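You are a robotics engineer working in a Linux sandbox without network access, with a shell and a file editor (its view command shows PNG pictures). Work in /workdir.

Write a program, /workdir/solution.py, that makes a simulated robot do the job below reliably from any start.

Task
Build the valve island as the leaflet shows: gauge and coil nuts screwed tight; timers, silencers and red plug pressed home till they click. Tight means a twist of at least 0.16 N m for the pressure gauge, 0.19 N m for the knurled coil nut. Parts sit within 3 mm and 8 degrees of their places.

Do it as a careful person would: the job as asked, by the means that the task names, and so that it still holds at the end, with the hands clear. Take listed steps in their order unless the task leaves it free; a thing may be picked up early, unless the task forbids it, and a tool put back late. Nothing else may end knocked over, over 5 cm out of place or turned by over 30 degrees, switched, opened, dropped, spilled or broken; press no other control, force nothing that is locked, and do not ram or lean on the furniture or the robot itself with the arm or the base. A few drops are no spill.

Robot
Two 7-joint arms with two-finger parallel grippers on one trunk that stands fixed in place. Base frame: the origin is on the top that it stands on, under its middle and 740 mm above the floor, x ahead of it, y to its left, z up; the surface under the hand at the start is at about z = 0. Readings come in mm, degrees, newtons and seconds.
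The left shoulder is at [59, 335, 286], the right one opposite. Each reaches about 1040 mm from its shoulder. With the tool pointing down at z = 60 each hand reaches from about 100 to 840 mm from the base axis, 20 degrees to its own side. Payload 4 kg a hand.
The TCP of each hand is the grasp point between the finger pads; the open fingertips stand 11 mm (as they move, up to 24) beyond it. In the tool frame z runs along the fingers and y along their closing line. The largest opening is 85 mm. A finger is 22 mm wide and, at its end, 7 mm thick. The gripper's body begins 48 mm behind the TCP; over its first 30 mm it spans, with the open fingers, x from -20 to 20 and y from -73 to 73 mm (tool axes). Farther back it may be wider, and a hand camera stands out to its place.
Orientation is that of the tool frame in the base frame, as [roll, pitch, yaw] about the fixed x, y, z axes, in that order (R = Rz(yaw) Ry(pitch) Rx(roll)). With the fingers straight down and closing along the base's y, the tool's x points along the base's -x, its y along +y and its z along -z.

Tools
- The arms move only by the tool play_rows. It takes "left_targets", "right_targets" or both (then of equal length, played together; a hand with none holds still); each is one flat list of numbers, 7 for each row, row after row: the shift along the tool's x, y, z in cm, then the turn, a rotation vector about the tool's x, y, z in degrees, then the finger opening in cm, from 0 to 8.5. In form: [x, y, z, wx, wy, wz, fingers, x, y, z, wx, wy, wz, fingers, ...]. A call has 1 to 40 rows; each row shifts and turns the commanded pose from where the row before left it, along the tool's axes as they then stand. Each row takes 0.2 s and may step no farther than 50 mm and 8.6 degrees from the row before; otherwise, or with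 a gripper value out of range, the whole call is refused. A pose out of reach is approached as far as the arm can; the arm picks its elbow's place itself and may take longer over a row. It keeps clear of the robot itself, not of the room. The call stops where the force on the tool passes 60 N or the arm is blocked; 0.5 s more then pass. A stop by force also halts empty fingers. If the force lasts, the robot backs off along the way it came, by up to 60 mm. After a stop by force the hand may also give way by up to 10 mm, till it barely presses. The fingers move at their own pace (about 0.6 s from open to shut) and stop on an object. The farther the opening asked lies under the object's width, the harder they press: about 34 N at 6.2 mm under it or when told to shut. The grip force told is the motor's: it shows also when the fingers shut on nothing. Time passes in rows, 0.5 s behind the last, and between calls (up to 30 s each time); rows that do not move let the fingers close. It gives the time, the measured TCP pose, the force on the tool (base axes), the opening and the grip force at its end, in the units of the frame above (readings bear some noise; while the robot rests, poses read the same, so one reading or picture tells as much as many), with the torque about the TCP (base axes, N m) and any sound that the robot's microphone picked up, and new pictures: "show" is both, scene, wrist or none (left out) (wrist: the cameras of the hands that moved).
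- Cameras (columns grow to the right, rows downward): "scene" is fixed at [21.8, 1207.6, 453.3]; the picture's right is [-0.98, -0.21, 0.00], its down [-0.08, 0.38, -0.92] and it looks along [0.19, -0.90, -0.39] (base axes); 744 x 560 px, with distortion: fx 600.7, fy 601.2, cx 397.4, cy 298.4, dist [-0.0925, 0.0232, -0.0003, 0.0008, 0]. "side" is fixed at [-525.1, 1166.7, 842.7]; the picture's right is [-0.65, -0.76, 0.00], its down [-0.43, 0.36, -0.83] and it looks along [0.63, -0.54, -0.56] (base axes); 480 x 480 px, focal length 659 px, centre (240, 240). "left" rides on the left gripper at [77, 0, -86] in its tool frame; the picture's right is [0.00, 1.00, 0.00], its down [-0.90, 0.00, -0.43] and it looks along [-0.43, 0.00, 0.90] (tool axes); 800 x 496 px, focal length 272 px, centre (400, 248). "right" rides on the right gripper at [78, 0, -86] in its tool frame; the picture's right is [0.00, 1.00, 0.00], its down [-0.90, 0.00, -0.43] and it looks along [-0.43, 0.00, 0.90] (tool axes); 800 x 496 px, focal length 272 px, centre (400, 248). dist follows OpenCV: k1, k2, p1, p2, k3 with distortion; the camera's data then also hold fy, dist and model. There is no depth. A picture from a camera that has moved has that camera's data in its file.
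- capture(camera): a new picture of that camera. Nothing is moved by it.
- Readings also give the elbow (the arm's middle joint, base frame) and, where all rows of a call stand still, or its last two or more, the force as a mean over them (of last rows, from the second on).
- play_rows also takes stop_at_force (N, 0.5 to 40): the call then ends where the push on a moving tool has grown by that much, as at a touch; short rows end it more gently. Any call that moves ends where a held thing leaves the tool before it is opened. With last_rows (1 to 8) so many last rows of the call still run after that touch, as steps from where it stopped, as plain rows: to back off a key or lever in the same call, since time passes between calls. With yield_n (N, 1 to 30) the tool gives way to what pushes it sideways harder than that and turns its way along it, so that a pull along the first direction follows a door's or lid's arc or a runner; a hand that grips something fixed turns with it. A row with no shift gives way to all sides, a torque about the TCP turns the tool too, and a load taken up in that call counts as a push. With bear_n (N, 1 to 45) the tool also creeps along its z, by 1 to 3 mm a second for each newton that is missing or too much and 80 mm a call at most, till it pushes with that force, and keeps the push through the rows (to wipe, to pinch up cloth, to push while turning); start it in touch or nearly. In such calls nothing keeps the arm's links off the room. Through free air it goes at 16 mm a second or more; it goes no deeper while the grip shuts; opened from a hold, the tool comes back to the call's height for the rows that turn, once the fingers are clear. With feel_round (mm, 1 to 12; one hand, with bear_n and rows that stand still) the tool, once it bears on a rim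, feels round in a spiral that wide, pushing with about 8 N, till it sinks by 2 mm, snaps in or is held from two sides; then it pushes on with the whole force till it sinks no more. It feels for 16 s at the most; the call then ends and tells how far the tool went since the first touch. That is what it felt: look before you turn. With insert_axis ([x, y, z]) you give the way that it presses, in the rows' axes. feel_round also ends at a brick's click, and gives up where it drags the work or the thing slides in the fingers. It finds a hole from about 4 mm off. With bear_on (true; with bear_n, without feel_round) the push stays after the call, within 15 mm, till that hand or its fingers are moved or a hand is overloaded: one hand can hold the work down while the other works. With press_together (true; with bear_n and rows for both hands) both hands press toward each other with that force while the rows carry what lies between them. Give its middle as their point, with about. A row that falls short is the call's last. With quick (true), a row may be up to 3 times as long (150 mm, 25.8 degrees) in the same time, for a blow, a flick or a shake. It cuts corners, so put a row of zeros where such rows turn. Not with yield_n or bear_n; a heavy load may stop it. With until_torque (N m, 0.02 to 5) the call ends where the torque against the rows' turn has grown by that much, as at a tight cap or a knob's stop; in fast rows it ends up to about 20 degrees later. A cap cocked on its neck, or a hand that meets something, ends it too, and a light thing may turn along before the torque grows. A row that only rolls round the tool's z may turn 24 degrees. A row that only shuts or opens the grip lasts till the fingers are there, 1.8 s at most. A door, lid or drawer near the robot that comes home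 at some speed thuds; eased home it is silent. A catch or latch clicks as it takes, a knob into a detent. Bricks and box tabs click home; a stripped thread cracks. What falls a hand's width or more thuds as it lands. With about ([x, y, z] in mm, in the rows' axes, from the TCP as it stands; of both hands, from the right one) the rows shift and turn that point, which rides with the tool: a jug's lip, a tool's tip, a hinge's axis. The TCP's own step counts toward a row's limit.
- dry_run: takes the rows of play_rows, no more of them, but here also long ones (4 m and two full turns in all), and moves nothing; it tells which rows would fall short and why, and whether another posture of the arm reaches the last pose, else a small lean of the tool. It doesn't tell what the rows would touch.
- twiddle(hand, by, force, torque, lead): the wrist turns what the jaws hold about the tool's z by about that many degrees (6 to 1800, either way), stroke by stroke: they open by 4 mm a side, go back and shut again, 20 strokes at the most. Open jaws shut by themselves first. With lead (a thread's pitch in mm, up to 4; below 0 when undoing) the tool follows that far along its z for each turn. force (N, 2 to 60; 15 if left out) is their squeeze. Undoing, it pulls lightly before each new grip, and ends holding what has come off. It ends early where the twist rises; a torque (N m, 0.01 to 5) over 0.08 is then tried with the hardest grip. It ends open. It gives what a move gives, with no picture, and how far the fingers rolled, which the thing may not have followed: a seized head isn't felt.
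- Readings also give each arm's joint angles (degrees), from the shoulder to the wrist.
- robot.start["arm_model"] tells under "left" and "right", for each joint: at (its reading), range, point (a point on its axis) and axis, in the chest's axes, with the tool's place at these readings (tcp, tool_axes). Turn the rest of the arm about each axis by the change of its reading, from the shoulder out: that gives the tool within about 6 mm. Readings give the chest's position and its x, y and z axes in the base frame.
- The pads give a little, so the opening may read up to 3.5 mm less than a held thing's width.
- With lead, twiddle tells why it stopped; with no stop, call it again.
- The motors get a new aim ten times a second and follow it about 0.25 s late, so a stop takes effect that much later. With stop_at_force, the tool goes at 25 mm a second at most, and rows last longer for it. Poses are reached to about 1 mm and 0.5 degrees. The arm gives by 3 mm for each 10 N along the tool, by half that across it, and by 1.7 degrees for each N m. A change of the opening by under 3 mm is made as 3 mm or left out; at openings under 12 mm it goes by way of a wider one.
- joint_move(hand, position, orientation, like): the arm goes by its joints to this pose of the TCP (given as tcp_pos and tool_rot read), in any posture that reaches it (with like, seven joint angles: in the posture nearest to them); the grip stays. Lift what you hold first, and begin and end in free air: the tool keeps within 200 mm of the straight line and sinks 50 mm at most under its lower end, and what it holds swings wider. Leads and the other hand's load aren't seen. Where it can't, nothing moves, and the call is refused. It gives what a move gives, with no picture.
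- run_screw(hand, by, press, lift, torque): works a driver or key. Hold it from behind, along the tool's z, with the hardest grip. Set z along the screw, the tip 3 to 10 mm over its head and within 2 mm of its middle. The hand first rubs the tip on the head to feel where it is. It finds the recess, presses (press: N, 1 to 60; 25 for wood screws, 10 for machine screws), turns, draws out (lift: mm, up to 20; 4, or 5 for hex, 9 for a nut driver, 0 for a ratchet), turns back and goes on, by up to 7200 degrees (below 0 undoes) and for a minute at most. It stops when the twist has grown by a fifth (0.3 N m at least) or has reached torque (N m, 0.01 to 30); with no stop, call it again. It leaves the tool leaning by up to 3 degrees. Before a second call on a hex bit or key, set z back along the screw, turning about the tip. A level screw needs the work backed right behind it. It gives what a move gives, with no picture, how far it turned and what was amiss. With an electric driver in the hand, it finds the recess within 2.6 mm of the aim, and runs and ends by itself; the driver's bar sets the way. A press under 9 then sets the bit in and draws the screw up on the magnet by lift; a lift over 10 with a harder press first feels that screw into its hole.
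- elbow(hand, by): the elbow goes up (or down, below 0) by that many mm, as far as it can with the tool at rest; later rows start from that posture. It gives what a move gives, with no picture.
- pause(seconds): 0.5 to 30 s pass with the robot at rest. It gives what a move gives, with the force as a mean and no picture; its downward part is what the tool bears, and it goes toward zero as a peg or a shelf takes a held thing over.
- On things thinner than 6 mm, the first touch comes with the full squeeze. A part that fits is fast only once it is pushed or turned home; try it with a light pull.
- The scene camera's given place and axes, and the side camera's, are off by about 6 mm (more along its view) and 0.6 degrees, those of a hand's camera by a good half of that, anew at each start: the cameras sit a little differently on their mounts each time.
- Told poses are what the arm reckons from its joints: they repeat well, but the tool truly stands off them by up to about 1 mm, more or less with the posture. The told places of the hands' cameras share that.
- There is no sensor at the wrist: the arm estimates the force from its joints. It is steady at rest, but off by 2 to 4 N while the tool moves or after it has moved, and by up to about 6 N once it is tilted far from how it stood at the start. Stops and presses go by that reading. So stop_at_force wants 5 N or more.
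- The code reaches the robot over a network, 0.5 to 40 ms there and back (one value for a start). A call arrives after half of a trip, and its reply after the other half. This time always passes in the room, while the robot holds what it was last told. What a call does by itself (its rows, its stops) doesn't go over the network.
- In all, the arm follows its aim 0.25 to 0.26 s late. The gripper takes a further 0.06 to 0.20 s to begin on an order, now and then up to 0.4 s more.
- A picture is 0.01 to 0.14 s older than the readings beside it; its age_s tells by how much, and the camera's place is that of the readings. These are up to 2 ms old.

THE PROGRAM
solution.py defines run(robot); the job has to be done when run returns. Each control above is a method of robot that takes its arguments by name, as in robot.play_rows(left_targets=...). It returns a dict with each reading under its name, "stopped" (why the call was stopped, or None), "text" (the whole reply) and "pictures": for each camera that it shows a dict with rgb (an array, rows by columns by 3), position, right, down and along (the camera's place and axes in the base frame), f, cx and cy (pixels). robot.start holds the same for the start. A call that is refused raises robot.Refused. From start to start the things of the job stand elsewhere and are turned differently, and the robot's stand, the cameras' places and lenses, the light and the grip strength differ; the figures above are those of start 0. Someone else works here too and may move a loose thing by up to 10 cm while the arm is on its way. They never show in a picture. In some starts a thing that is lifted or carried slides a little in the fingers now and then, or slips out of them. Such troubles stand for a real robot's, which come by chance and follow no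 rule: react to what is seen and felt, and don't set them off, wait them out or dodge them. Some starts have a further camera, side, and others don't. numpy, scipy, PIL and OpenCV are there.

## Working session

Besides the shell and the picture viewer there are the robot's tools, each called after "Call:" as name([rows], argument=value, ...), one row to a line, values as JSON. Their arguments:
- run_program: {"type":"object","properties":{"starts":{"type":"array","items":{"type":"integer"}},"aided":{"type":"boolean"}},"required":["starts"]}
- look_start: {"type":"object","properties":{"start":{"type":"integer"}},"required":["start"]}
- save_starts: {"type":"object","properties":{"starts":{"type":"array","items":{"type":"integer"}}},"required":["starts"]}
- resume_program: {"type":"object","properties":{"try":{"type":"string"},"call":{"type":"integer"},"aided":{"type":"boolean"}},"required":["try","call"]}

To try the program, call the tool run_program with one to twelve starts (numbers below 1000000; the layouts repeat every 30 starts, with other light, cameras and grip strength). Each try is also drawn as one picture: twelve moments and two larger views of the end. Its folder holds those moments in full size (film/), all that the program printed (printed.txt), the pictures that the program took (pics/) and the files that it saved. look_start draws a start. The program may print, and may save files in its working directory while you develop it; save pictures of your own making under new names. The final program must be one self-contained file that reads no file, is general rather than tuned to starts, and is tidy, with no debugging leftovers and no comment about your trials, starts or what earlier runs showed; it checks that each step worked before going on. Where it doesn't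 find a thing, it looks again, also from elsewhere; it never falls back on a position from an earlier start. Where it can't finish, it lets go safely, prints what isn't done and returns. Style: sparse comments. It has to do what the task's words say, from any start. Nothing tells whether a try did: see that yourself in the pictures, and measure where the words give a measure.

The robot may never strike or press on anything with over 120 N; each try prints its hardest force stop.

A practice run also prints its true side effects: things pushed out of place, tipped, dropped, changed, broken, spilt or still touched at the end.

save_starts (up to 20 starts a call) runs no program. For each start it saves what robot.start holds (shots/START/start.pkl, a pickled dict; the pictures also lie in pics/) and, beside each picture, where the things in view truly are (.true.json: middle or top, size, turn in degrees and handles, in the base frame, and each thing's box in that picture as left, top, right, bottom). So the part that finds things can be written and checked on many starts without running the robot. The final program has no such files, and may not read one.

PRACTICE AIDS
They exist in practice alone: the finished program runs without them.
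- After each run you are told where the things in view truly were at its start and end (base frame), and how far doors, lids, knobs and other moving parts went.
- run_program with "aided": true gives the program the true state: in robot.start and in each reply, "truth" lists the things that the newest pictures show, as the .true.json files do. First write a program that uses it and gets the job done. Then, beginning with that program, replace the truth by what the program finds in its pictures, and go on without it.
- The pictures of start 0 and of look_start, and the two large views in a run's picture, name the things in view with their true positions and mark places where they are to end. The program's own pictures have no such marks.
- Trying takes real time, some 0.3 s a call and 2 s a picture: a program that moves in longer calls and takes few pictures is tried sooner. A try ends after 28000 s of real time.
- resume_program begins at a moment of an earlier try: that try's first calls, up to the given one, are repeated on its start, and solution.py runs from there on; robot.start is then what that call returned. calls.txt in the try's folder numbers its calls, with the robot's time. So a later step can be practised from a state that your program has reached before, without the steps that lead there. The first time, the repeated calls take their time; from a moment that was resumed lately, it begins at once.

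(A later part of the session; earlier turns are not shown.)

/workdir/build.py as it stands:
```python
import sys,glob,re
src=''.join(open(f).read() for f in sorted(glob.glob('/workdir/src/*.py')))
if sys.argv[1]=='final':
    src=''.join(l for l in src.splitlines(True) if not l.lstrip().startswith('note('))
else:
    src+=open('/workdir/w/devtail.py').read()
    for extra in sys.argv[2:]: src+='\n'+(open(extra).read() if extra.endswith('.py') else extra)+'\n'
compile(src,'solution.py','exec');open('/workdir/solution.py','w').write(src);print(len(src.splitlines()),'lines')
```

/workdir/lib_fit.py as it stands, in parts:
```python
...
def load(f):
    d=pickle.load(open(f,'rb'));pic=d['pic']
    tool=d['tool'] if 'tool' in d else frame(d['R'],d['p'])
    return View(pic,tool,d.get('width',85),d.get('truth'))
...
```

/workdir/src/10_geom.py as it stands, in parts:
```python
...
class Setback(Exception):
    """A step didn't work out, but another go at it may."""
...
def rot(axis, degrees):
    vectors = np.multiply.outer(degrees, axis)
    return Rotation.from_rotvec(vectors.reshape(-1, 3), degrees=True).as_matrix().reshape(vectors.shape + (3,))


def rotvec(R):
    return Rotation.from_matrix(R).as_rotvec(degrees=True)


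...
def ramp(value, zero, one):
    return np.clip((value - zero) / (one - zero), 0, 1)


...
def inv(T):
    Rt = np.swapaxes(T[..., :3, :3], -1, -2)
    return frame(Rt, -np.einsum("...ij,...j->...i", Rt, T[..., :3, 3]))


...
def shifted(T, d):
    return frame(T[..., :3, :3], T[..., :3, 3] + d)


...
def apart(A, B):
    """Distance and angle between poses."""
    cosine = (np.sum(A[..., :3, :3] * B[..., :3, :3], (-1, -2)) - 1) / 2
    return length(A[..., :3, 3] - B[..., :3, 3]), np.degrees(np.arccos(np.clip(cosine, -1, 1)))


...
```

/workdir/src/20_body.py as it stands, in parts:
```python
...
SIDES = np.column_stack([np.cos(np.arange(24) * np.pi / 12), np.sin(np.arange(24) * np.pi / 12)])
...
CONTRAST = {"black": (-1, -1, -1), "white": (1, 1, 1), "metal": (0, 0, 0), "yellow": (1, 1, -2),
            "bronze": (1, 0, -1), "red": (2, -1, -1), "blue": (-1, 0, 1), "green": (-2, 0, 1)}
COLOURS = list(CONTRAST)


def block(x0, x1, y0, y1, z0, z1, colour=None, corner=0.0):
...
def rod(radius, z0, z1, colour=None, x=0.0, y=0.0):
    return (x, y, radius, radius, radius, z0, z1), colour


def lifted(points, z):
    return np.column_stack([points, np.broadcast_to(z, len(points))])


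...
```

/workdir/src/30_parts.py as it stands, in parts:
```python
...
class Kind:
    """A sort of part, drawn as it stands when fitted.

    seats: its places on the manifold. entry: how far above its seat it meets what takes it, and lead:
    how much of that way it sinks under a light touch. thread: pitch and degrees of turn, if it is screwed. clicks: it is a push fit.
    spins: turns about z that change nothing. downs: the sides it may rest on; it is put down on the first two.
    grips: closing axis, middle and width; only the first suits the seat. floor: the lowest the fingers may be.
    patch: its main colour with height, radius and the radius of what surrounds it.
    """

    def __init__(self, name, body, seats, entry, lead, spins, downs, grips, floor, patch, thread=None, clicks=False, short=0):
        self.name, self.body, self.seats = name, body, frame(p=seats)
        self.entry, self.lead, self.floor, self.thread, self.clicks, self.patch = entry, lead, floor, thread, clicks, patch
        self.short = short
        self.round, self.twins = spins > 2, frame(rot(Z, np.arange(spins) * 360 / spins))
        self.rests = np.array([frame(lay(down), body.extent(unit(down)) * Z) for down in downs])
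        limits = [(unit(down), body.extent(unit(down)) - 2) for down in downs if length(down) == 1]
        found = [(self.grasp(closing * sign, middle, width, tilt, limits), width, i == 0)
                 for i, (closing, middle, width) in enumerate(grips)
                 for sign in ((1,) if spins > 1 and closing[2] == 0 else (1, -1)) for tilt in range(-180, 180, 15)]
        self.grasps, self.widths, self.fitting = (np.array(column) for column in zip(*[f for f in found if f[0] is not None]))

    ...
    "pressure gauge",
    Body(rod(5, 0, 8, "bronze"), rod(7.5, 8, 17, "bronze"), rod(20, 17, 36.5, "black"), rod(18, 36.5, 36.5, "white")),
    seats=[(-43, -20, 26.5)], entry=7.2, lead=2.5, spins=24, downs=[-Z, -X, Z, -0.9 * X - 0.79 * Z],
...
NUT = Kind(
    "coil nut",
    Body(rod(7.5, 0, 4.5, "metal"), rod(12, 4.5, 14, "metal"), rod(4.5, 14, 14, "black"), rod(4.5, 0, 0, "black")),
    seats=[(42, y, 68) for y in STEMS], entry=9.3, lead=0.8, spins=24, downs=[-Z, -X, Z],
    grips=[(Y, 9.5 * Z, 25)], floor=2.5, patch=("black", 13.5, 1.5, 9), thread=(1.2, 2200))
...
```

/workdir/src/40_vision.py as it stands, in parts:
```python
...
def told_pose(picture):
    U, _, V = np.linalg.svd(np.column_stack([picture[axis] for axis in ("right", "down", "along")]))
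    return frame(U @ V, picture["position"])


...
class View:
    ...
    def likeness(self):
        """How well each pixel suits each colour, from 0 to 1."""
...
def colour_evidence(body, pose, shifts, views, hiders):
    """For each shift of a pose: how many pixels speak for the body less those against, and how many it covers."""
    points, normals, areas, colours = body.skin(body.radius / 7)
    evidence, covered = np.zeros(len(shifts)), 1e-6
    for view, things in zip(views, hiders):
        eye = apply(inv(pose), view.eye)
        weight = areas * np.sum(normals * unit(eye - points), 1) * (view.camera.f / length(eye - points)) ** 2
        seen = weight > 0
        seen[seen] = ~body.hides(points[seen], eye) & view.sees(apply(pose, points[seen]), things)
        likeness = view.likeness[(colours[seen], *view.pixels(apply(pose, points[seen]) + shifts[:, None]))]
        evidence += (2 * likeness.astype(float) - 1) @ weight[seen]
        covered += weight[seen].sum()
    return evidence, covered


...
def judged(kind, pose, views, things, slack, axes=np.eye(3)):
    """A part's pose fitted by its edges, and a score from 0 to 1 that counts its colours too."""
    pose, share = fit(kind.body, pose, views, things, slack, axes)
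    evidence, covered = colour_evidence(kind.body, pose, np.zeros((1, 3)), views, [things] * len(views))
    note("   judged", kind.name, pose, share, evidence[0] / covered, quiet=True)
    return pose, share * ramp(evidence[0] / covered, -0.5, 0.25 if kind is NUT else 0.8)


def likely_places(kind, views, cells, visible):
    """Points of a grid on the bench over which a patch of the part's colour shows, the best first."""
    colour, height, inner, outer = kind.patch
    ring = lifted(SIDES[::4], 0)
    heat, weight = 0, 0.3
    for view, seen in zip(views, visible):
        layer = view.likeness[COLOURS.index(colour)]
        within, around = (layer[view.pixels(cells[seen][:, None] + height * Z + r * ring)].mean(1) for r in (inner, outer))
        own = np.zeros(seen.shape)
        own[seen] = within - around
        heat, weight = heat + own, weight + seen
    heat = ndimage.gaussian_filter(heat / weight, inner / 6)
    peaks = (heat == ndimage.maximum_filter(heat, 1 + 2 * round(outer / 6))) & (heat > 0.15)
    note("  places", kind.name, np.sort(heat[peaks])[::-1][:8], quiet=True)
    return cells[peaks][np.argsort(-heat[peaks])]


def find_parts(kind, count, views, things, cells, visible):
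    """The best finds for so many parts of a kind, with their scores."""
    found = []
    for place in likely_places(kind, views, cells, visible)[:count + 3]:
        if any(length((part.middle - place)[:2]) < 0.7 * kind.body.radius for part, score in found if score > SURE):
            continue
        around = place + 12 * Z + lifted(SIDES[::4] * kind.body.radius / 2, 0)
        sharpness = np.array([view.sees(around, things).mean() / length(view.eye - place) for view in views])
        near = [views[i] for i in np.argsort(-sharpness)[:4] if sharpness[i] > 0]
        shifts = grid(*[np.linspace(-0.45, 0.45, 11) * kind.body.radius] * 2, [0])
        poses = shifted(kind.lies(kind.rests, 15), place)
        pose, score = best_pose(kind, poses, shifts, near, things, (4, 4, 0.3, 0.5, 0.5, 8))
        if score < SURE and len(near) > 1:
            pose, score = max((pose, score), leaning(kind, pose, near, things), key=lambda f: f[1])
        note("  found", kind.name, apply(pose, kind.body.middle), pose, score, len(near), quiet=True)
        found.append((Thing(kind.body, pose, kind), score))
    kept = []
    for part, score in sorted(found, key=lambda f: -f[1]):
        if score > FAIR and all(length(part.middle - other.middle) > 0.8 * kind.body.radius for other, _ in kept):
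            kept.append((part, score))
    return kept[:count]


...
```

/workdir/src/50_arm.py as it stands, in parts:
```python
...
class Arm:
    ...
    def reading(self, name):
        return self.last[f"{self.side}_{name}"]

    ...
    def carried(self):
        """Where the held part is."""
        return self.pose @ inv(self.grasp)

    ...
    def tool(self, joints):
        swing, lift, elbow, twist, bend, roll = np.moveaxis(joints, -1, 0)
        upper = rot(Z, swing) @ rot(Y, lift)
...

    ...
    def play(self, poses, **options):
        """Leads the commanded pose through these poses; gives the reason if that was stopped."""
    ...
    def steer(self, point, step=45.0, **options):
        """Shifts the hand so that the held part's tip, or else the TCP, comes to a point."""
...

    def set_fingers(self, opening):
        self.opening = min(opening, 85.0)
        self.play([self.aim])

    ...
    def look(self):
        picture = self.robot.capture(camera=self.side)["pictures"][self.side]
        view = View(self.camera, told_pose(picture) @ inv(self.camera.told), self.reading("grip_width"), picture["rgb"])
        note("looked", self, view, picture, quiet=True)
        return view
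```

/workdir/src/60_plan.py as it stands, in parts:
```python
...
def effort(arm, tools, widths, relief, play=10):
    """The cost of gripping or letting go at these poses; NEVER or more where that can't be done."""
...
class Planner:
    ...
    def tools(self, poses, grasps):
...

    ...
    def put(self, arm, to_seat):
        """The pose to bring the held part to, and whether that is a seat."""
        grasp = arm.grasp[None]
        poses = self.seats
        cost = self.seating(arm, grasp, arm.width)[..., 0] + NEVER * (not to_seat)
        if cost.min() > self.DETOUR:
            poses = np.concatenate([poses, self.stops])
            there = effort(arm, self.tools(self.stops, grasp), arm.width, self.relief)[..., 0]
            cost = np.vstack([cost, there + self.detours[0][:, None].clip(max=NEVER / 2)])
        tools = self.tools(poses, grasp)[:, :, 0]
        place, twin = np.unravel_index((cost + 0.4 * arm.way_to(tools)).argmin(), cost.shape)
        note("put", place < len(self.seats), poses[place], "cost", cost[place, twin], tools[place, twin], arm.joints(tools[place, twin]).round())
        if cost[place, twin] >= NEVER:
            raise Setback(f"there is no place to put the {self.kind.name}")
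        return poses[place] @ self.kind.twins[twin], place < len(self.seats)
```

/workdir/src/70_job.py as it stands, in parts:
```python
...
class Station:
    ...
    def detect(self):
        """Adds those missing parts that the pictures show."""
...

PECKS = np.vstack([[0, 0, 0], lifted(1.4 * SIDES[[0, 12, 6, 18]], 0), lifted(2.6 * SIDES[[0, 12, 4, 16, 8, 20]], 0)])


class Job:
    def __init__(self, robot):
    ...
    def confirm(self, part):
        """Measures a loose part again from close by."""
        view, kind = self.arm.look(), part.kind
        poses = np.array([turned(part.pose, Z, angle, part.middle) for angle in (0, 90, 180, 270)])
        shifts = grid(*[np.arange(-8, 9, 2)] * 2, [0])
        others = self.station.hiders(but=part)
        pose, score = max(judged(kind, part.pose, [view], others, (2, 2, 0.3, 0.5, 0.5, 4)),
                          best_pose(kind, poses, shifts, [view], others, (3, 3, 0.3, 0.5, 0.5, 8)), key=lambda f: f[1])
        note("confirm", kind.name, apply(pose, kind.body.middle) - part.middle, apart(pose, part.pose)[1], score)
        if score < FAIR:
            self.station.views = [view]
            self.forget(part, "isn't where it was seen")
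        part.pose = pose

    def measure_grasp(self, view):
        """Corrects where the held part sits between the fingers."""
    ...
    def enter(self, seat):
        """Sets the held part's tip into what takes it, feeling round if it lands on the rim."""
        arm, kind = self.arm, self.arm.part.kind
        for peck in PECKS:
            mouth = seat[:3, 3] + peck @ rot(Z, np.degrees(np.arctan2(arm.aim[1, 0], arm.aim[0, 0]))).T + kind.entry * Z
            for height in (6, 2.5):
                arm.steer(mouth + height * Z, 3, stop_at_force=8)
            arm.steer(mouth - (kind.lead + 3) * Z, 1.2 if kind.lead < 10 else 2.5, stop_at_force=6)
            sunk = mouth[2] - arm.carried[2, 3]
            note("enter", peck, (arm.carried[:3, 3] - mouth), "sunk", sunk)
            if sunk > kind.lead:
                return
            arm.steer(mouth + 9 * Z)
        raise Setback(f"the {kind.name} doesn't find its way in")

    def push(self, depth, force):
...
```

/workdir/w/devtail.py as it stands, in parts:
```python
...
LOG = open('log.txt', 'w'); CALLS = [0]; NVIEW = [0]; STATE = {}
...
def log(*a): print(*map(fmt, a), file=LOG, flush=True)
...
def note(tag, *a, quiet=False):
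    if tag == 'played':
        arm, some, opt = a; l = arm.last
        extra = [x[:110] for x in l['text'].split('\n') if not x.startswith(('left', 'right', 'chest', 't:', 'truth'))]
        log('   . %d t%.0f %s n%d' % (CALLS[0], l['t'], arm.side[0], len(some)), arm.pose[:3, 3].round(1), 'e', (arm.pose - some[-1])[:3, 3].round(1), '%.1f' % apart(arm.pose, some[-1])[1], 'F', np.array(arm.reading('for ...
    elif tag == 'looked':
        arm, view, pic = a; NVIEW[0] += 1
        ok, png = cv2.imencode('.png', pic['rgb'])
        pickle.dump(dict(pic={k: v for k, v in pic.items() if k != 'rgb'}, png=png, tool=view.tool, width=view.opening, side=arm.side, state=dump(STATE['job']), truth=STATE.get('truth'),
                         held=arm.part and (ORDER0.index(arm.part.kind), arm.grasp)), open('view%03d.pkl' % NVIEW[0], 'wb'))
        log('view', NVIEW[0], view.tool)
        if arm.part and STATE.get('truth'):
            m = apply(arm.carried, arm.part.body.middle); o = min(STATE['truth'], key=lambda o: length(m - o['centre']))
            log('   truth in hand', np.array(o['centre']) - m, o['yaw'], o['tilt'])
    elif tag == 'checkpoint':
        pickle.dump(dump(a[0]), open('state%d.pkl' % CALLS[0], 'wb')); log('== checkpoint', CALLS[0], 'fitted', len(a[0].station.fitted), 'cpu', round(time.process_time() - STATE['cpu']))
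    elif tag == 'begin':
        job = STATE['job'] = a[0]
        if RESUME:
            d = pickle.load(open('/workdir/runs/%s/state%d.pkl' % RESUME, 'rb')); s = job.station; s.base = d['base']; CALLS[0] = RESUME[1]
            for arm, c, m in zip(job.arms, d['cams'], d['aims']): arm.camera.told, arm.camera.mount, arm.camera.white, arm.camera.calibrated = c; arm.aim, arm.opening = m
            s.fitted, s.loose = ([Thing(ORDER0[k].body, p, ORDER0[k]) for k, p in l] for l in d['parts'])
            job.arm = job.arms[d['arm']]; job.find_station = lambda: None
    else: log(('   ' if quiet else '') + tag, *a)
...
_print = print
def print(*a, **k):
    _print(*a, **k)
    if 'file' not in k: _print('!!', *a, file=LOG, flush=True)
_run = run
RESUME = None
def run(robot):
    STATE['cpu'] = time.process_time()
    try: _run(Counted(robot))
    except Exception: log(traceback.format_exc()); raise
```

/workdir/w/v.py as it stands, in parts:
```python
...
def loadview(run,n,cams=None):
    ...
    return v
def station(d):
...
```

```bash
cd /workdir && python - <<'E'
import re
def sub(f,a,b,n=1):
    s=open(f).read(); assert s.count(a)>=1,(f,a); open(f,'w').write(s.replace(a,b) if n==0 else s.replace(a,b,n))
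open('w/ed.py','w').write('''def sub(f,a,b,n=1):
    f='/workdir/'+(f if '/' in f else __import__('glob').glob('/workdir/src/%s*'%f)[0][9:])
    s=open(f).read(); assert s.count(a)>=1,(f,a); assert n==0 or s.count(a)==n,(f,a,s.count(a)); open(f,'w').write(s.replace(a,b))
''')
exec(open('w/ed.py').read())
sub('50','''        picture = self.robot.capture(camera=self.side)["pictures"][self.side]
        view = View(self.camera, told_pose(picture) @ inv(self.camera.told), self.reading("grip_width"), picture["rgb"])
''','''        self.last = self.robot.capture(camera=self.side)
        picture = self.last["pictures"][self.side]
        view = View(self.camera, self.pose, self.reading("grip_width"), picture["rgb"])
''')
sub('30','patch: its main colour with height, radius and the radius of what surrounds it.','patches: colours it is spotted by, each with its height, a radius where it shows and one where it doesn\'t.')
sub('30','floor, patch, thread','floor, patches, thread')
sub('30','self.clicks, self.patch = entry, lead, floor, thread, clicks, patch','self.clicks, self.patches = entry, lead, floor, thread, clicks, patches')
s=open('src/30_parts.py').read()
s=re.sub(r'patch=(\([^)]*\))',r'patches=[\1]',s)
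s=s.replace('patches=[("black", 25, 17, 36)]','patches=[("black", 36, 19.5, 14), ("black", 22, 12, 36)]').replace('rod(7.5, 8, 17, "bronze"), rod(20, 17, 36.5, "black"), rod(18, 36.5','rod(7.5, 8, 17.5, "bronze"), rod(20, 17.5, 36.5, "black"), rod(18.2, 36.5')
open('src/30_parts.py','w').write(s)
sub('40','''def likely_places(kind, views, cells, visible):
    """Points of a grid on the bench over which a patch of the part's colour shows, the best first."""
    colour, height, inner, outer = kind.patch
    ring = lifted(SIDES[::4], 0)''','''def likely_places(patch, views, cells, visible):
    """Points of a grid on the bench over which a patch of colour shows, the best first."""
    colour, height, inner, outer = patch
    ring = lifted(SIDES[::2], 0)''')
sub('40','''    heat = ndimage.gaussian_filter(heat / weight, inner / 6)
    peaks = (heat == ndimage.maximum_filter(heat, 1 + 2 * round(outer / 6))) & (heat > 0.15)
    note("  places", kind.name,''','''    heat = ndimage.gaussian_filter(heat / weight, min(inner, abs(outer - inner)) / 6)
    peaks = (heat == ndimage.maximum_filter(heat, 1 + 2 * round(max(inner, outer) / 6))) & (heat > 0.15)
    note("  places", patch,''')
sub('40','''    for place in likely_places(kind, views, cells, visible)[:count + 3]:
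''','''    for place in np.vstack([likely_places(patch, views, cells, visible)[:count + 3] for patch in kind.patches]):
''')
sub('40','''    """For each shift of a pose: how many pixels speak for the body less those against, and how many it covers."""''','''    """For each shift of a pose: how many pixels speak for the body less those against, and the share that suits it."""''')
sub('40','''    evidence, covered = np.zeros(len(shifts)), 1e-6
''','''    suiting, covered, attainable = np.zeros(len(shifts)), 0, 1e-6
''')
sub('40','''        evidence += (2 * likeness.astype(float) - 1) @ weight[seen]
        covered += weight[seen].sum()
    return evidence, covered
''','''        suiting += likeness.astype(float) @ weight[seen]
        covered += weight[seen].sum()
        attainable += weight[seen] @ np.where(np.isin(colours[seen], PLAIN), 0.6, 1)
    return 2 * suiting - covered, suiting / attainable
''')
sub('40','''    evidence, covered = colour_evidence(kind.body, pose, np.zeros((1, 3)), views, [things] * len(views))
    note("   judged", kind.name, pose, share, evidence[0] / covered, quiet=True)
    return pose, share * ramp(evidence[0] / covered, -0.5, 0.25 if kind is NUT else 0.8)
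''','''    suiting = colour_evidence(kind.body, pose, np.zeros((1, 3)), views, [things] * len(views))[1][0]
    note("   judged", kind.name, pose, share, suiting, quiet=True)
    return pose, share * ramp(suiting, 0.3, 0.9)
''')
sub('20','COLOURS = list(CONTRAST)\n','COLOURS = list(CONTRAST)\nPLAIN = [COLOURS.index(colour) for colour in ("white", "metal", "blue", "green")]\n')
sub('70','''        part.pose = pose

''','''        part.pose = min(pose @ kind.twins, key=lambda twin: apart(twin, part.pose)[1])

''')
sub('70','''        for peck in PECKS:
            mouth = seat[:3, 3] + peck @ rot(Z, np.degrees(np.arctan2(arm.aim[1, 0], arm.aim[0, 0]))).T + kind.entry * Z
            for height in (6, 2.5):
                arm.steer(mouth + height * Z, 3, stop_at_force=8)
            arm.steer(mouth - (kind.lead + 3) * Z, 1.2 if kind.lead < 10 else 2.5, stop_at_force=6)
            sunk = mouth[2] - arm.carried[2, 3]
            note("enter", peck, (arm.carried[:3, 3] - mouth), "sunk", sunk)
            if sunk > kind.lead:
                return
            arm.steer(mouth + 9 * Z)
        raise Setback(f"the {kind.name} doesn't find its way in")
''','''        mouth = seat[:3, 3] + kind.entry * Z
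        for height in (6, 2.5):
            arm.steer(mouth + height * Z, 3, stop_at_force=8)
        arm.steer(mouth - (kind.lead + 3) * Z, 1.2 if kind.lead < 10 else 2.5, stop_at_force=6)
        for attempt in range(4):
            note("enter", (arm.carried[:3, 3] - mouth))
            if mouth[2] - arm.carried[2, 3] > kind.lead:
                return
            if attempt < 3:
                arm.feel(2 + attempt, 9)
        arm.steer(mouth + 9 * Z)
        raise Setback(f"the {kind.name} doesn't find its way in")
''')
sub('70','''PECKS = np.vstack([[0, 0, 0], lifted(1.4 * SIDES[[0, 12, 6, 18]], 0), lifted(2.6 * SIDES[[0, 12, 4, 16, 8, 20]], 0)])


''','')
sub('50','''    def set_fingers(self''','''    def feel(self, radius, force):
        """Presses straight down and feels round for a hole."""
        self.play([self.aim] * 3, bear_n=force, feel_round=radius, insert_axis=(-self.aim[2, :3]).round(4).tolist())
        self.aim = self.pose

    def set_fingers(self''')
sub('60','''            there = effort(arm, self.tools(self.stops, grasp), arm.width, self.relief)[..., 0]
''','''            there = np.min([effort(arm, self.tools(shifted(self.stops, drop * Z), grasp), arm.width, self.relief)[..., 0] + 25 * drop
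                            for drop in (0, 3, 12)], 0)
''')
sub('w/devtail.py','''x[:110] for x''','''x[:230] if not x.startswith('stopped in') else x[:14]+x[27:70] for x''')
sub('w/devtail.py','''        log('view', NVIEW[0], view.tool)''','''        log('view', NVIEW[0], view.tool, rotvec((told_pose(pic) @ inv(arm.camera.told))[:3, :3] @ view.tool[:3, :3].T))''')
E
python - <<'E'
exec(open('/workdir/w/v.py').read())
VERBOSE=2
d=pickle.load(open('runs/012_start24/view010.pkl','rb'))
V=[loadview('012_start24',n,d['state']['cams']) for n in range(1,10)]
s=station(d); s.loose=[]; s.views=V
import io,contextlib
b=io.StringIO()
with contextlib.redirect_stdout(b): s.detect()
print('\n'.join(l[:150] for l in b.getvalue().split('\n') if 'judged' not in l))
E
python build.py dev
```

```text
  places ('black', 36, 19.5, 14) [0.48]
  places ('black', 22, 12, 36) [0.66, 0.65, 0.61, 0.25, 0.25, 0.24, 0.23, 0.23]
  found pressure gauge [265.36, 689.81, 18.73] <[265.3, 689.9, 0.5] z[0.0, -0.0, 1.0] x[1.0, 0.0, -0.0]> 0.58 4
  found pressure gauge [369.68, 582.87, 18.72] <[369.7, 582.8, 37.0] z[0.0, 0.0, -1.0] x[-1.0, -0.0, -0.0]> 0.10 4
  found pressure gauge [388.03, 502.87, 20.55] <[369.9, 500.5, 20.6] z[0.99, 0.13, -0.0] x[0.0, 0.0, 1.0]> 0.10 4
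  found pressure gauge [328.26, 418.52, 26.29] <[327.6, 418.0, 44.5] z[0.04, 0.03, -1.0] x[-1.0, 0.0, -0.04]> 0.13 4
  found pressure gauge [277.19, 676.19, 19.6] <[287.2, 669.9, 5.7] z[-0.55, 0.34, 0.76] x[0.66, -0.38, 0.65]> 0.12 4
found pressure gauge [265.36, 689.81, 18.73] <[265.3, 689.9, 0.5] z[0.0, -0.0, 1.0] x[1.0, 0.0, -0.0]> 0.58
  places ('black', 14, 8, 46) [0.85, 0.79, 0.77, 0.52, 0.47, 0.44, 0.44, 0.44]
  found coil [401.45, 496.91, 18.39] <[399.5, 512.7, 0.4] z[-0.0, 0.0, 1.0] x[-0.13, 0.99, -0.0]> 0.54 4
  found coil [354.89, 581.24, 18.27] <[370.7, 582.2, 0.1] z[0.01, 0.0, 1.0] x[1.0, 0.06, -0.01]> 0.58 4
  found coil [314.47, 424.05, 18.0] <[328.8, 416.8, 0.0] z[-0.0, -0.0, 1.0] x[0.89, -0.45, 0.0]> 0.52 4
  found coil [443.31, 687.27, 31.59] <[431.0, 674.1, 15.6] z[0.69, 0.73, -0.0] x[0.0, -0.0, -1.0]> 0.00 4
  found coil [261.64, 716.54, 18.57] <[261.8, 700.5, 0.6] z[0.0, 0.0, 1.0] x[0.02, -1.0, 0.0]> 0.13 4
  found coil [276.93, 714.63, 16.92] <[261.4, 708.8, -0.6] z[0.04, -0.02, 1.0] x[-0.92, -0.39, 0.03]> 0.08 4
found coil [354.89, 581.24, 18.27] <[370.7, 582.2, 0.1] z[0.01, 0.0, 1.0] x[1.0, 0.06, -0.01]> 0.58
found coil [401.45, 496.91, 18.39] <[399.5, 512.7, 0.4] z[-0.0, 0.0, 1.0] x[-0.13, 0.99, -0.0]> 0.54
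found coil [314.47, 424.05, 18.0] <[328.8, 416.8, 0.0] z[-0.0, -0.0, 1.0] x[0.89, -0.45, 0.0]> 0.52
  places ('black', 13.5, 1.5, 9) [0.95, 0.92, 0.9, 0.6, 0.57, 0.56, 0.54, 0.53]
  found coil nut [335.47, 486.49, 7.4] <[335.5, 486.5, 0.4] z[0.0, 0.0, 1.0] x[1.0, 0.0, -0.0]> 0.61 4
  found coil nut [132.33, 545.31, 6.98] <[132.3, 545.3, -0.0] z[-0.0, 0.0, 1.0] x[1.0, 0.0, 0.0]> 0.59 4
  found coil nut [167.98, 390.88, 7.04] <[168.0, 390.9, 0.0] z[0.0, -0.0, 1.0] x[1.0, -0.0, -0.0]> 0.46 4
  found coil nut [120.32, 654.61, 12.38] <[125.7, 650.1, 12.4] z[-0.76, 0.65, -0.0] x[-0.0, 0.0, 1.0]> 0.16 4
  found coil nut [117.76, 507.05, 12.25] <[115.7, 500.4, 12.2] z[0.3, 0.95, 0.0] x[-0.0, -0.0, 1.0]> 0.09 4
  found coil nut [450.76, 678.12, 12.6] <[445.3, 682.5, 12.6] z[0.79, -0.62, 0.0] x[-0.0, 0.0, 1.0]> 0.13 4
found coil nut [335.47, 486.49, 7.4] <[335.5, 486.5, 0.4] z[0.0, 0.0, 1.0] x[1.0, 0.0, -0.0]> 0.61
found coil nut [132.33, 545.31, 6.98] <[132.3, 545.3, -0.0] z[-0.0, 0.0, 1.0] x[1.0, 0.0, 0.0]> 0.59
found coil nut [167.98, 390.88, 7.04] <[168.0, 390.9, 0.0] z[0.0, -0.0, 1.0] x[1.0, -0.0, -0.0]> 0.46
  places ('yellow', 15, 8, 27) [0.7, 0.68, 0.68, 0.17, 0.16, 0.16, 0.16]
  found timer [172.88, 695.24, 15.06] <[172.9, 695.2, -0.1] z[-0.0, 0.0, 1.0] x[1.0, 0.03, 0.0]> 0.54 4
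  found timer [252.21, 360.05, 15.23] <[252.2, 360.0, 0.1] z[0.0, 0.01, 1.0] x[0.36, 0.93, -0.01]> 0.51 4
  found timer [451.49, 347.41, 14.76] <[451.5, 347.5, -0.4] z[-0.0, -0.01, 1.0] x[0.74, 0.67, 0.0]> 0.48 4
  found timer [312.96, 297.47, 13.89] <[326.2, 290.1, 13.9] z[-0.87, 0.49, -0.0] x[0.49, 0.87, 0.0]> 0.00 4
  found timer [204.57, 309.46, 13.78] <[189.4, 309.5, 13.8] z[1.0, -0.0, -0.0] x[-0.0, 0.0, -1.0]> 0.00 4
  found timer [122.19, 638.14, 15.49] <[122.2, 638.1, 30.6] z[0.0, 0.0, -1.0] x[-0.87, -0.49, -0.0]> 0.00 4
found timer [172.88, 695.24, 15.06] <[172.9, 695.2, -0.1] z[-0.0, 0.0, 1.0] x[1.0, 0.03, 0.0]> 0.54
found timer [252.21, 360.05, 15.23] <[252.2, 360.0, 0.1] z[0.0, 0.01, 1.0] x[0.36, 0.93, -0.01]> 0.51
found timer [451.49, 347.41, 14.76] <[451.5, 347.5, -0.4] z[-0.0, -0.01, 1.0] x[0.74, 0.67, 0.0]> 0.48
  places ('bronze', 8, 3, 19) [0.92, 0.89, 0.53, 0.5, 0.42, 0.42, 0.4, 0.4]
  found silencer [124.47, 641.32, 8.66] <[137.1, 662.7, 8.7] z[-0.51, -0.86, -0.0] x[-0.0, -0.0, 1.0]> 0.52 4
  found silencer [449.06, 689.85, 8.13] <[435.3, 669.1, 8.3] z[0.55, 0.83, -0.01] x[0.0, 0.0, 1.0]> 0.55 4
  found silencer [197.22, 301.32, 7.52] <[172.8, 304.1, 11.0] z[0.98, -0.11, -0.14] x[0.14, 0.01, 0.99]> 0.01 4
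  found silencer [457.8, 354.58, 7.68] <[478.7, 360.7, -4.2] z[-0.84, -0.25, 0.48] x[0.46, 0.14, 0.88]> 0.06 4
  found silencer [310.22, 302.25, 8.39] <[285.4, 302.3, 8.3] z[1.0, -0.0, 0.0] x[-0.0, 0.0, 1.0]> 0.04 4
found silencer [449.06, 689.85, 8.13] <[435.3, 669.1, 8.3] z[0.55, 0.83, -0.01] x[0.0, 0.0, 1.0]> 0.55
found silencer [124.47, 641.32, 8.66] <[137.1, 662.7, 8.7] z[-0.51, -0.86, -0.0] x[-0.0, -0.0, 1.0]> 0.52
  places ('red', 7, 2.5, 15) [0.93]
  found red plug [107.08, 492.14, 6.82] <[107.6, 508.0, 6.8] z[-0.04, -1.0, 0.0] x[0.0, 0.0, 1.0]> 0.56 4
found red plug [107.08, 492.14, 6.82] <[107.6, 508.0, 6.8] z[-0.04, -1.0, 0.0] x[0.0, 0.0, 1.0]> 0.56

1477 lines
```

```bash
cd /workdir && python - <<'E'
exec(open('w/ed.py').read())
sub('w/devtail.py','''    if 'file' not in k: _print('!!', *a, file=LOG, flush=True)
''','''    if 'file' not in k:
        _print('!!', *a, file=LOG, flush=True); STATE['said'] = STATE.get('said', 0) + 1
        if STATE['said'] >= MAXFAIL: raise Enough()
class Enough(BaseException): pass
MAXFAIL = 3
''')
sub('w/devtail.py','''    except Exception: log''','''    except Enough: pass
    except Exception: log''')
E
python build.py dev
```

```text
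1482 lines
```

Call:
run_program(starts=[24,22], aided=true)

```text
start 24: the program crashed; ended at 8 s after 3 calls; force stops 0; side effects: none; picture: runs/013_start24/film.png
truly, at the start (base frame, mm): black solenoid coil middle [403.0, 498.0, 18.0], turned 7.0 degrees; black solenoid coil middle [356.0, 582.0, 18.0], turned -86.0 degrees; black solenoid coil middle [316.0, 424.0, 18.0], turned -117.0 degrees; bronze silencer middle [124.0, 641.0, 8.0], turned -120.0 degrees; bronze silencer middle [449.0, 691.0, 8.0], turned 57.0 degrees; red blanking plug middle [108.0, 491.0, 7.0], turned 88.0 degrees; pressure gauge middle [265.0, 690.0, 19.0], turned 90.0 degrees; knurled coil nut middle [133.0, 545.0, 7.0], turned 107.0 degrees; yellow cycle timer middle [173.0, 695.0, 15.0], turned -88.0 degrees; knurled coil nut middle [336.0, 487.0, 7.0], turned 151.0 degrees; yellow cycle timer middle [254.0, 360.0, 15.0], turned 159.0 degrees; knurled coil nut middle [170.0, 390.0, 7.0], turned -170.0 degrees; yellow cycle timer middle [453.0, 348.0, 15.0], turned 132.0 degrees; large red gauge cup middle [392.0, 116.0, 38.0], turned -90.0 degrees; grey console deck middle [393.0, -40.0, 5.0], turned -90.0 degrees; leaflet middle [614.0, -40.0, 133.0], turned -90.0 degrees
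truly, at the end (base frame, mm): black solenoid coil middle [403.0, 498.0, 18.0], turned 7.0 degrees; black solenoid coil middle [356.0, 582.0, 18.0], turned -86.0 degrees; black solenoid coil middle [316.0, 424.0, 18.0], turned -117.0 degrees; bronze silencer middle [124.0, 641.0, 8.0], turned -120.0 degrees; bronze silencer middle [449.0, 691.0, 8.0], turned 57.0 degrees; red blanking plug middle [108.0, 491.0, 7.0], turned 88.0 degrees; pressure gauge middle [265.0, 690.0, 19.0], turned 90.0 degrees; knurled coil nut middle [133.0, 545.0, 7.0], turned 107.0 degrees; yellow cycle timer middle [173.0, 695.0, 15.0], turned -88.0 degrees; knurled coil nut middle [336.0, 487.0, 7.0], turned 151.0 degrees; yellow cycle timer middle [254.0, 360.0, 15.0], turned 159.0 degrees; knurled coil nut middle [170.0, 390.0, 7.0], turned -170.0 degrees; yellow cycle timer middle [453.0, 348.0, 15.0], turned 132.0 degrees; leaflet middle [614.0, 565.0, 133.0], turned -90.0 degrees; leaflet middle [453.0, -725.0, 133.0], turned -90.0 degrees; blue riser middle [215.0, 218.0, 32.0], turned -90.0 degrees
Traceback (most recent call last):
  File "solution.py", line 1480, in run
    try: _run(Counted(robot))
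         ~~~~^^^^^^^^^^^^^^^^
  File "solution.py", line 1416, in run
    job.build()
    ~~~~~~~~~^^
  File "solution.py", line 1394, in build
    self.find_station()
    ~~~~~~~~~~~~~~~~~^^
  File "solution.py", line 1086, in find_station
    self.use(min(self.arms, key=lambda arm: abs(length((arm.shoulder - station.base[:3, 3])[:2]) - 450)))
    ~~~~~~~~^^^^^^^^^^^^^^^^^^^^^^^^^^^^^^^^^^^^^^^^^^^^^^^^^^^^^^^^^^^^^^^^^^^^^^^^^^^^^^^^^^^^^^^^^^^^^
  File "solution.py", line 1071, in use
    self.calibrate()
    ~~~~~~~~~~~~~~^^
  File "solution.py", line 1111, in calibrate
    views = self.look_from(poses[spread_out(np.hstack([(poses @ camera.mount)[:, :3, 3], 100 * poses[:, :3, 0]]), 6 if first else 4)])
  File "solution.py", line 1103, in look_from
    views.append(self.arm.look())
                 ~~~~~~~~~~~~~^^
  File "solution.py", line 842, in look
    view = View(self.camera, self.pose, self.reading("grip_width"), picture["rgb"])
                             ^^^^^^^^^
  File "solution.py", line 715, in pose
    return frame(Rotation.from_euler("xyz", self.reading("tool_rot"), degrees=True).as_matrix(), self.reading("tcp_pos"))
                                            ~~~~~~~~~~~~^^^^^^^^^^^^
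  File "solution.py", line 711, in reading
    return self.last[f"{self.side}_{name}"]
           ~~~~~~~~~^^^^^^^^^^^^^^^^^^^^^^^
KeyError: 'left_tool_rot'

start 22: the program crashed; ended at 6 s after 3 calls; force stops 0; side effects: none; picture: runs/013_start22/film.png
truly, at the start (base frame, mm): black solenoid coil middle [436.0, 326.0, 18.0], turned -59.0 degrees; black solenoid coil middle [359.0, 171.0, 18.0], turned -23.0 degrees; black solenoid coil middle [443.0, 200.0, 18.0], turned 96.0 degrees; bronze silencer middle [378.0, 442.0, 8.0], turned -152.0 degrees; bronze silencer middle [443.0, 107.0, 8.0], turned 83.0 degrees; red blanking plug middle [270.0, 436.0, 7.0], turned 147.0 degrees; pressure gauge middle [149.0, 139.0, 19.0], turned 14.0 degrees; knurled coil nut middle [319.0, 49.0, 7.0], turned -24.0 degrees; yellow cycle timer middle [446.0, 17.0, 15.0], turned -162.0 degrees; knurled coil nut middle [310.0, -3.0, 7.0], turned 89.0 degrees; yellow cycle timer middle [126.0, -60.0, 15.0], turned 116.0 degrees; knurled coil nut middle [394.0, -25.0, 7.0], turned -171.0 degrees; yellow cycle timer middle [241.0, 12.0, 15.0], turned 3.0 degrees; brass thumb nut middle [392.0, -100.0, 7.0], turned 180.0 degrees; leaflet middle [614.0, 215.0, 133.0], turned -90.0 degrees; brass anvil middle [331.0, -115.0, 8.0], turned -90.0 degrees
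truly, at the end (base frame, mm): black solenoid coil middle [436.0, 326.0, 18.0], turned -59.0 degrees; black solenoid coil middle [359.0, 171.0, 18.0], turned -23.0 degrees; black solenoid coil middle [443.0, 200.0, 18.0], turned 96.0 degrees; bronze silencer middle [378.0, 442.0, 8.0], turned -152.0 degrees; bronze silencer middle [443.0, 107.0, 8.0], turned 83.0 degrees; red blanking plug middle [270.0, 436.0, 7.0], turned 147.0 degrees; pressure gauge middle [149.0, 139.0, 19.0], turned 14.0 degrees; knurled coil nut middle [319.0, 49.0, 7.0], turned -24.0 degrees; yellow cycle timer middle [446.0, 17.0, 15.0], turned -162.0 degrees; knurled coil nut middle [310.0, -3.0, 7.0], turned 89.0 degrees; yellow cycle timer middle [126.0, -60.0, 15.0], turned 116.0 degrees; knurled coil nut middle [394.0, -25.0, 7.0], turned -171.0 degrees; yellow cycle timer middle [241.0, 12.0, 15.0], turned 3.0 degrees; blue riser middle [270.0, -132.0, 32.0], turned -90.0 degrees; blue riser middle [215.0, -132.0, 32.0], turned -90.0 degrees; brass anvil middle [331.0, -115.0, 8.0], turned -90.0 degrees
Traceback (most recent call last):
  File "solution.py", line 1480, in run
    try: _run(Counted(robot))
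         ~~~~^^^^^^^^^^^^^^^^
  File "solution.py", line 1416, in run
    job.build()
    ~~~~~~~~~^^
  File "solution.py", line 1394, in build
    self.find_station()
    ~~~~~~~~~~~~~~~~~^^
  File "solution.py", line 1086, in find_station
    self.use(min(self.arms, key=lambda arm: abs(length((arm.shoulder - station.base[:3, 3])[:2]) - 450)))
    ~~~~~~~~^^^^^^^^^^^^^^^^^^^^^^^^^^^^^^^^^^^^^^^^^^^^^^^^^^^^^^^^^^^^^^^^^^^^^^^^^^^^^^^^^^^^^^^^^^^^^
  File "solution.py", line 1071, in use
    self.calibrate()
    ~~~~~~~~~~~~~~^^
  File "solution.py", line 1111, in calibrate
    views = self.look_from(poses[spread_out(np.hstack([(poses @ camera.mount)[:, :3, 3], 100 * poses[:, :3, 0]]), 6 if first else 4)])
  File "solution.py", line 1103, in look_from
    views.append(self.arm.look())
                 ~~~~~~~~~~~~~^^
  File "solution.py", line 842, in look
    view = View(self.camera, self.pose, self.reading("grip_width"), picture["rgb"])
                             ^^^^^^^^^
  File "solution.py", line 715, in pose
    return frame(Rotation.from_euler("xyz", self.reading("tool_rot"), degrees=True).as_matrix(), self.reading("tcp_pos"))
                                            ~~~~~~~~~~~~^^^^^^^^^^^^
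  File "solution.py", line 711, in reading
    return self.last[f"{self.side}_{name}"]
           ~~~~~~~~~^^^^^^^^^^^^^^^^^^^^^^^
KeyError: 'right_tool_rot'
```

```bash
cd /workdir && python - <<'E'
exec(open('w/ed.py').read())
sub('50','''        self.last = self.robot.capture(camera=self.side)
        picture = self.last["pictures"][self.side]
''','''        picture = self.robot.capture(camera=self.side)["pictures"][self.side]
''')
sub('w/devtail.py','''rotvec((told_pose(pic) @ inv(arm.camera.told))[:3, :3] @ view.tool[:3, :3].T))''','''rotvec((told_pose(pic) @ inv(arm.camera.told))[:3, :3] @ view.tool[:3, :3].T), (told_pose(pic) @ inv(arm.camera.told) - view.tool)[:3, 3])''')
E
python build.py dev
```

```text
1481 lines
```

Call:
run_program(starts=[24,22], aided=true)

```text
start 24: the program ran to its end; ended at 938 s after 530 calls; force stops 0; side effects: none; picture: runs/014_start24/film.png
truly, at the start (base frame, mm): black solenoid coil middle [403.0, 498.0, 18.0], turned 7.0 degrees; black solenoid coil middle [356.0, 582.0, 18.0], turned -86.0 degrees; black solenoid coil middle [316.0, 424.0, 18.0], turned -117.0 degrees; bronze silencer middle [124.0, 641.0, 8.0], turned -120.0 degrees; bronze silencer middle [449.0, 691.0, 8.0], turned 57.0 degrees; red blanking plug middle [108.0, 491.0, 7.0], turned 88.0 degrees; pressure gauge middle [265.0, 690.0, 19.0], turned 90.0 degrees; knurled coil nut middle [133.0, 545.0, 7.0], turned 107.0 degrees; yellow cycle timer middle [173.0, 695.0, 15.0], turned -88.0 degrees; knurled coil nut middle [336.0, 487.0, 7.0], turned 151.0 degrees; yellow cycle timer middle [254.0, 360.0, 15.0], turned 159.0 degrees; knurled coil nut middle [170.0, 390.0, 7.0], turned -170.0 degrees; yellow cycle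 timer middle [453.0, 348.0, 15.0], turned 132.0 degrees; large red gauge cup middle [392.0, 116.0, 38.0], turned -90.0 degrees; grey console deck middle [393.0, -40.0, 5.0], turned -90.0 degrees; leaflet middle [614.0, -40.0, 133.0], turned -90.0 degrees
truly, at the end (base frame, mm): black solenoid coil middle [286.0, 509.0, 50.0], turned -91.0 degrees; black solenoid coil middle [287.0, 621.0, 50.0], turned -89.0 degrees; black solenoid coil middle [287.0, 565.0, 50.0], turned -90.0 degrees; bronze silencer middle [217.0, 492.0, 46.0], turned 10.0 degrees; bronze silencer middle [217.0, 638.0, 46.0], turned 99.0 degrees; red blanking plug middle [217.0, 595.0, 37.0], turned -147.0 degrees; pressure gauge middle [217.0, 545.0, 45.0], turned 96.0 degrees; knurled coil nut middle [302.0, 621.0, 75.0], turned 107.0 degrees; yellow cycle timer middle [270.0, 509.0, 67.0], turned -90.0 degrees; knurled coil nut middle [302.0, 565.0, 75.0], turned 165.0 degrees; yellow cycle timer middle [271.0, 565.0, 67.0], turned 89.0 degrees; knurled coil nut middle [302.0, 509.0, 75.0], turned -148.0 degrees; yellow cycle timer middle [271.0, 621.0, 67.0], turned -90.0 degrees; leaflet middle [453.0, -725.0, 133.0], turned -90.0 degrees; clamp sleeve middle [314.0, -285.0, 30.0], turned -90.0 degrees; blue riser middle [215.0, 218.0, 32.0], turned -90.0 degrees
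Trying again: the coil nut isn't between the fingers.
Trying again: the red plug isn't home.
Trying again: no red plug is to be seen.

start 22: the program ran to its end; ended at 932 s after 475 calls; force stops 0; side effects: none; picture: runs/014_start22/film.png
truly, at the start (base frame, mm): black solenoid coil middle [436.0, 326.0, 18.0], turned -59.0 degrees; black solenoid coil middle [359.0, 171.0, 18.0], turned -23.0 degrees; black solenoid coil middle [443.0, 200.0, 18.0], turned 96.0 degrees; bronze silencer middle [378.0, 442.0, 8.0], turned -152.0 degrees; bronze silencer middle [443.0, 107.0, 8.0], turned 83.0 degrees; red blanking plug middle [270.0, 436.0, 7.0], turned 147.0 degrees; pressure gauge middle [149.0, 139.0, 19.0], turned 14.0 degrees; knurled coil nut middle [319.0, 49.0, 7.0], turned -24.0 degrees; yellow cycle timer middle [446.0, 17.0, 15.0], turned -162.0 degrees; knurled coil nut middle [310.0, -3.0, 7.0], turned 89.0 degrees; yellow cycle timer middle [126.0, -60.0, 15.0], turned 116.0 degrees; knurled coil nut middle [394.0, -25.0, 7.0], turned -171.0 degrees; yellow cycle timer middle [241.0, 12.0, 15.0], turned 3.0 degrees; brass thumb nut middle [392.0, -100.0, 7.0], turned 180.0 degrees; leaflet middle [614.0, 215.0, 133.0], turned -90.0 degrees; brass anvil middle [331.0, -115.0, 8.0], turned -90.0 degrees
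truly, at the end (base frame, mm): black solenoid coil middle [286.0, 271.0, 50.0], turned -90.0 degrees; black solenoid coil middle [286.0, 215.0, 50.0], turned -90.0 degrees; black solenoid coil middle [286.0, 159.0, 50.0], turned -89.0 degrees; bronze silencer middle [217.0, 288.0, 46.0], turned -125.0 degrees; bronze silencer middle [217.0, 142.0, 46.0], turned -108.0 degrees; red blanking plug middle [238.0, 226.0, 39.0], turned -33.0 degrees; pressure gauge middle [217.0, 195.0, 45.0], turned 1.0 degrees; knurled coil nut middle [302.0, 159.0, 75.0], turned -95.0 degrees; yellow cycle timer middle [270.0, 159.0, 67.0], turned -90.0 degrees; knurled coil nut middle [302.0, 215.0, 75.0], turned 173.0 degrees; yellow cycle timer middle [270.0, 215.0, 67.0], turned -90.0 degrees; knurled coil nut middle [302.0, 271.0, 75.0], turned -75.0 degrees; yellow cycle timer middle [270.0, 271.0, 67.0], turned 90.0 degrees; blue riser middle [215.0, -132.0, 32.0], turned -90.0 degrees; blue riser middle [270.0, -132.0, 32.0], turned -90.0 degrees; brass anvil middle [331.0, -115.0, 8.0], turned -90.0 degrees
Trying again: the red plug isn't home.
Trying again: there is no way to take the red plug where it lies.
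Trying again: there is no way to take the red plug where it lies.
```

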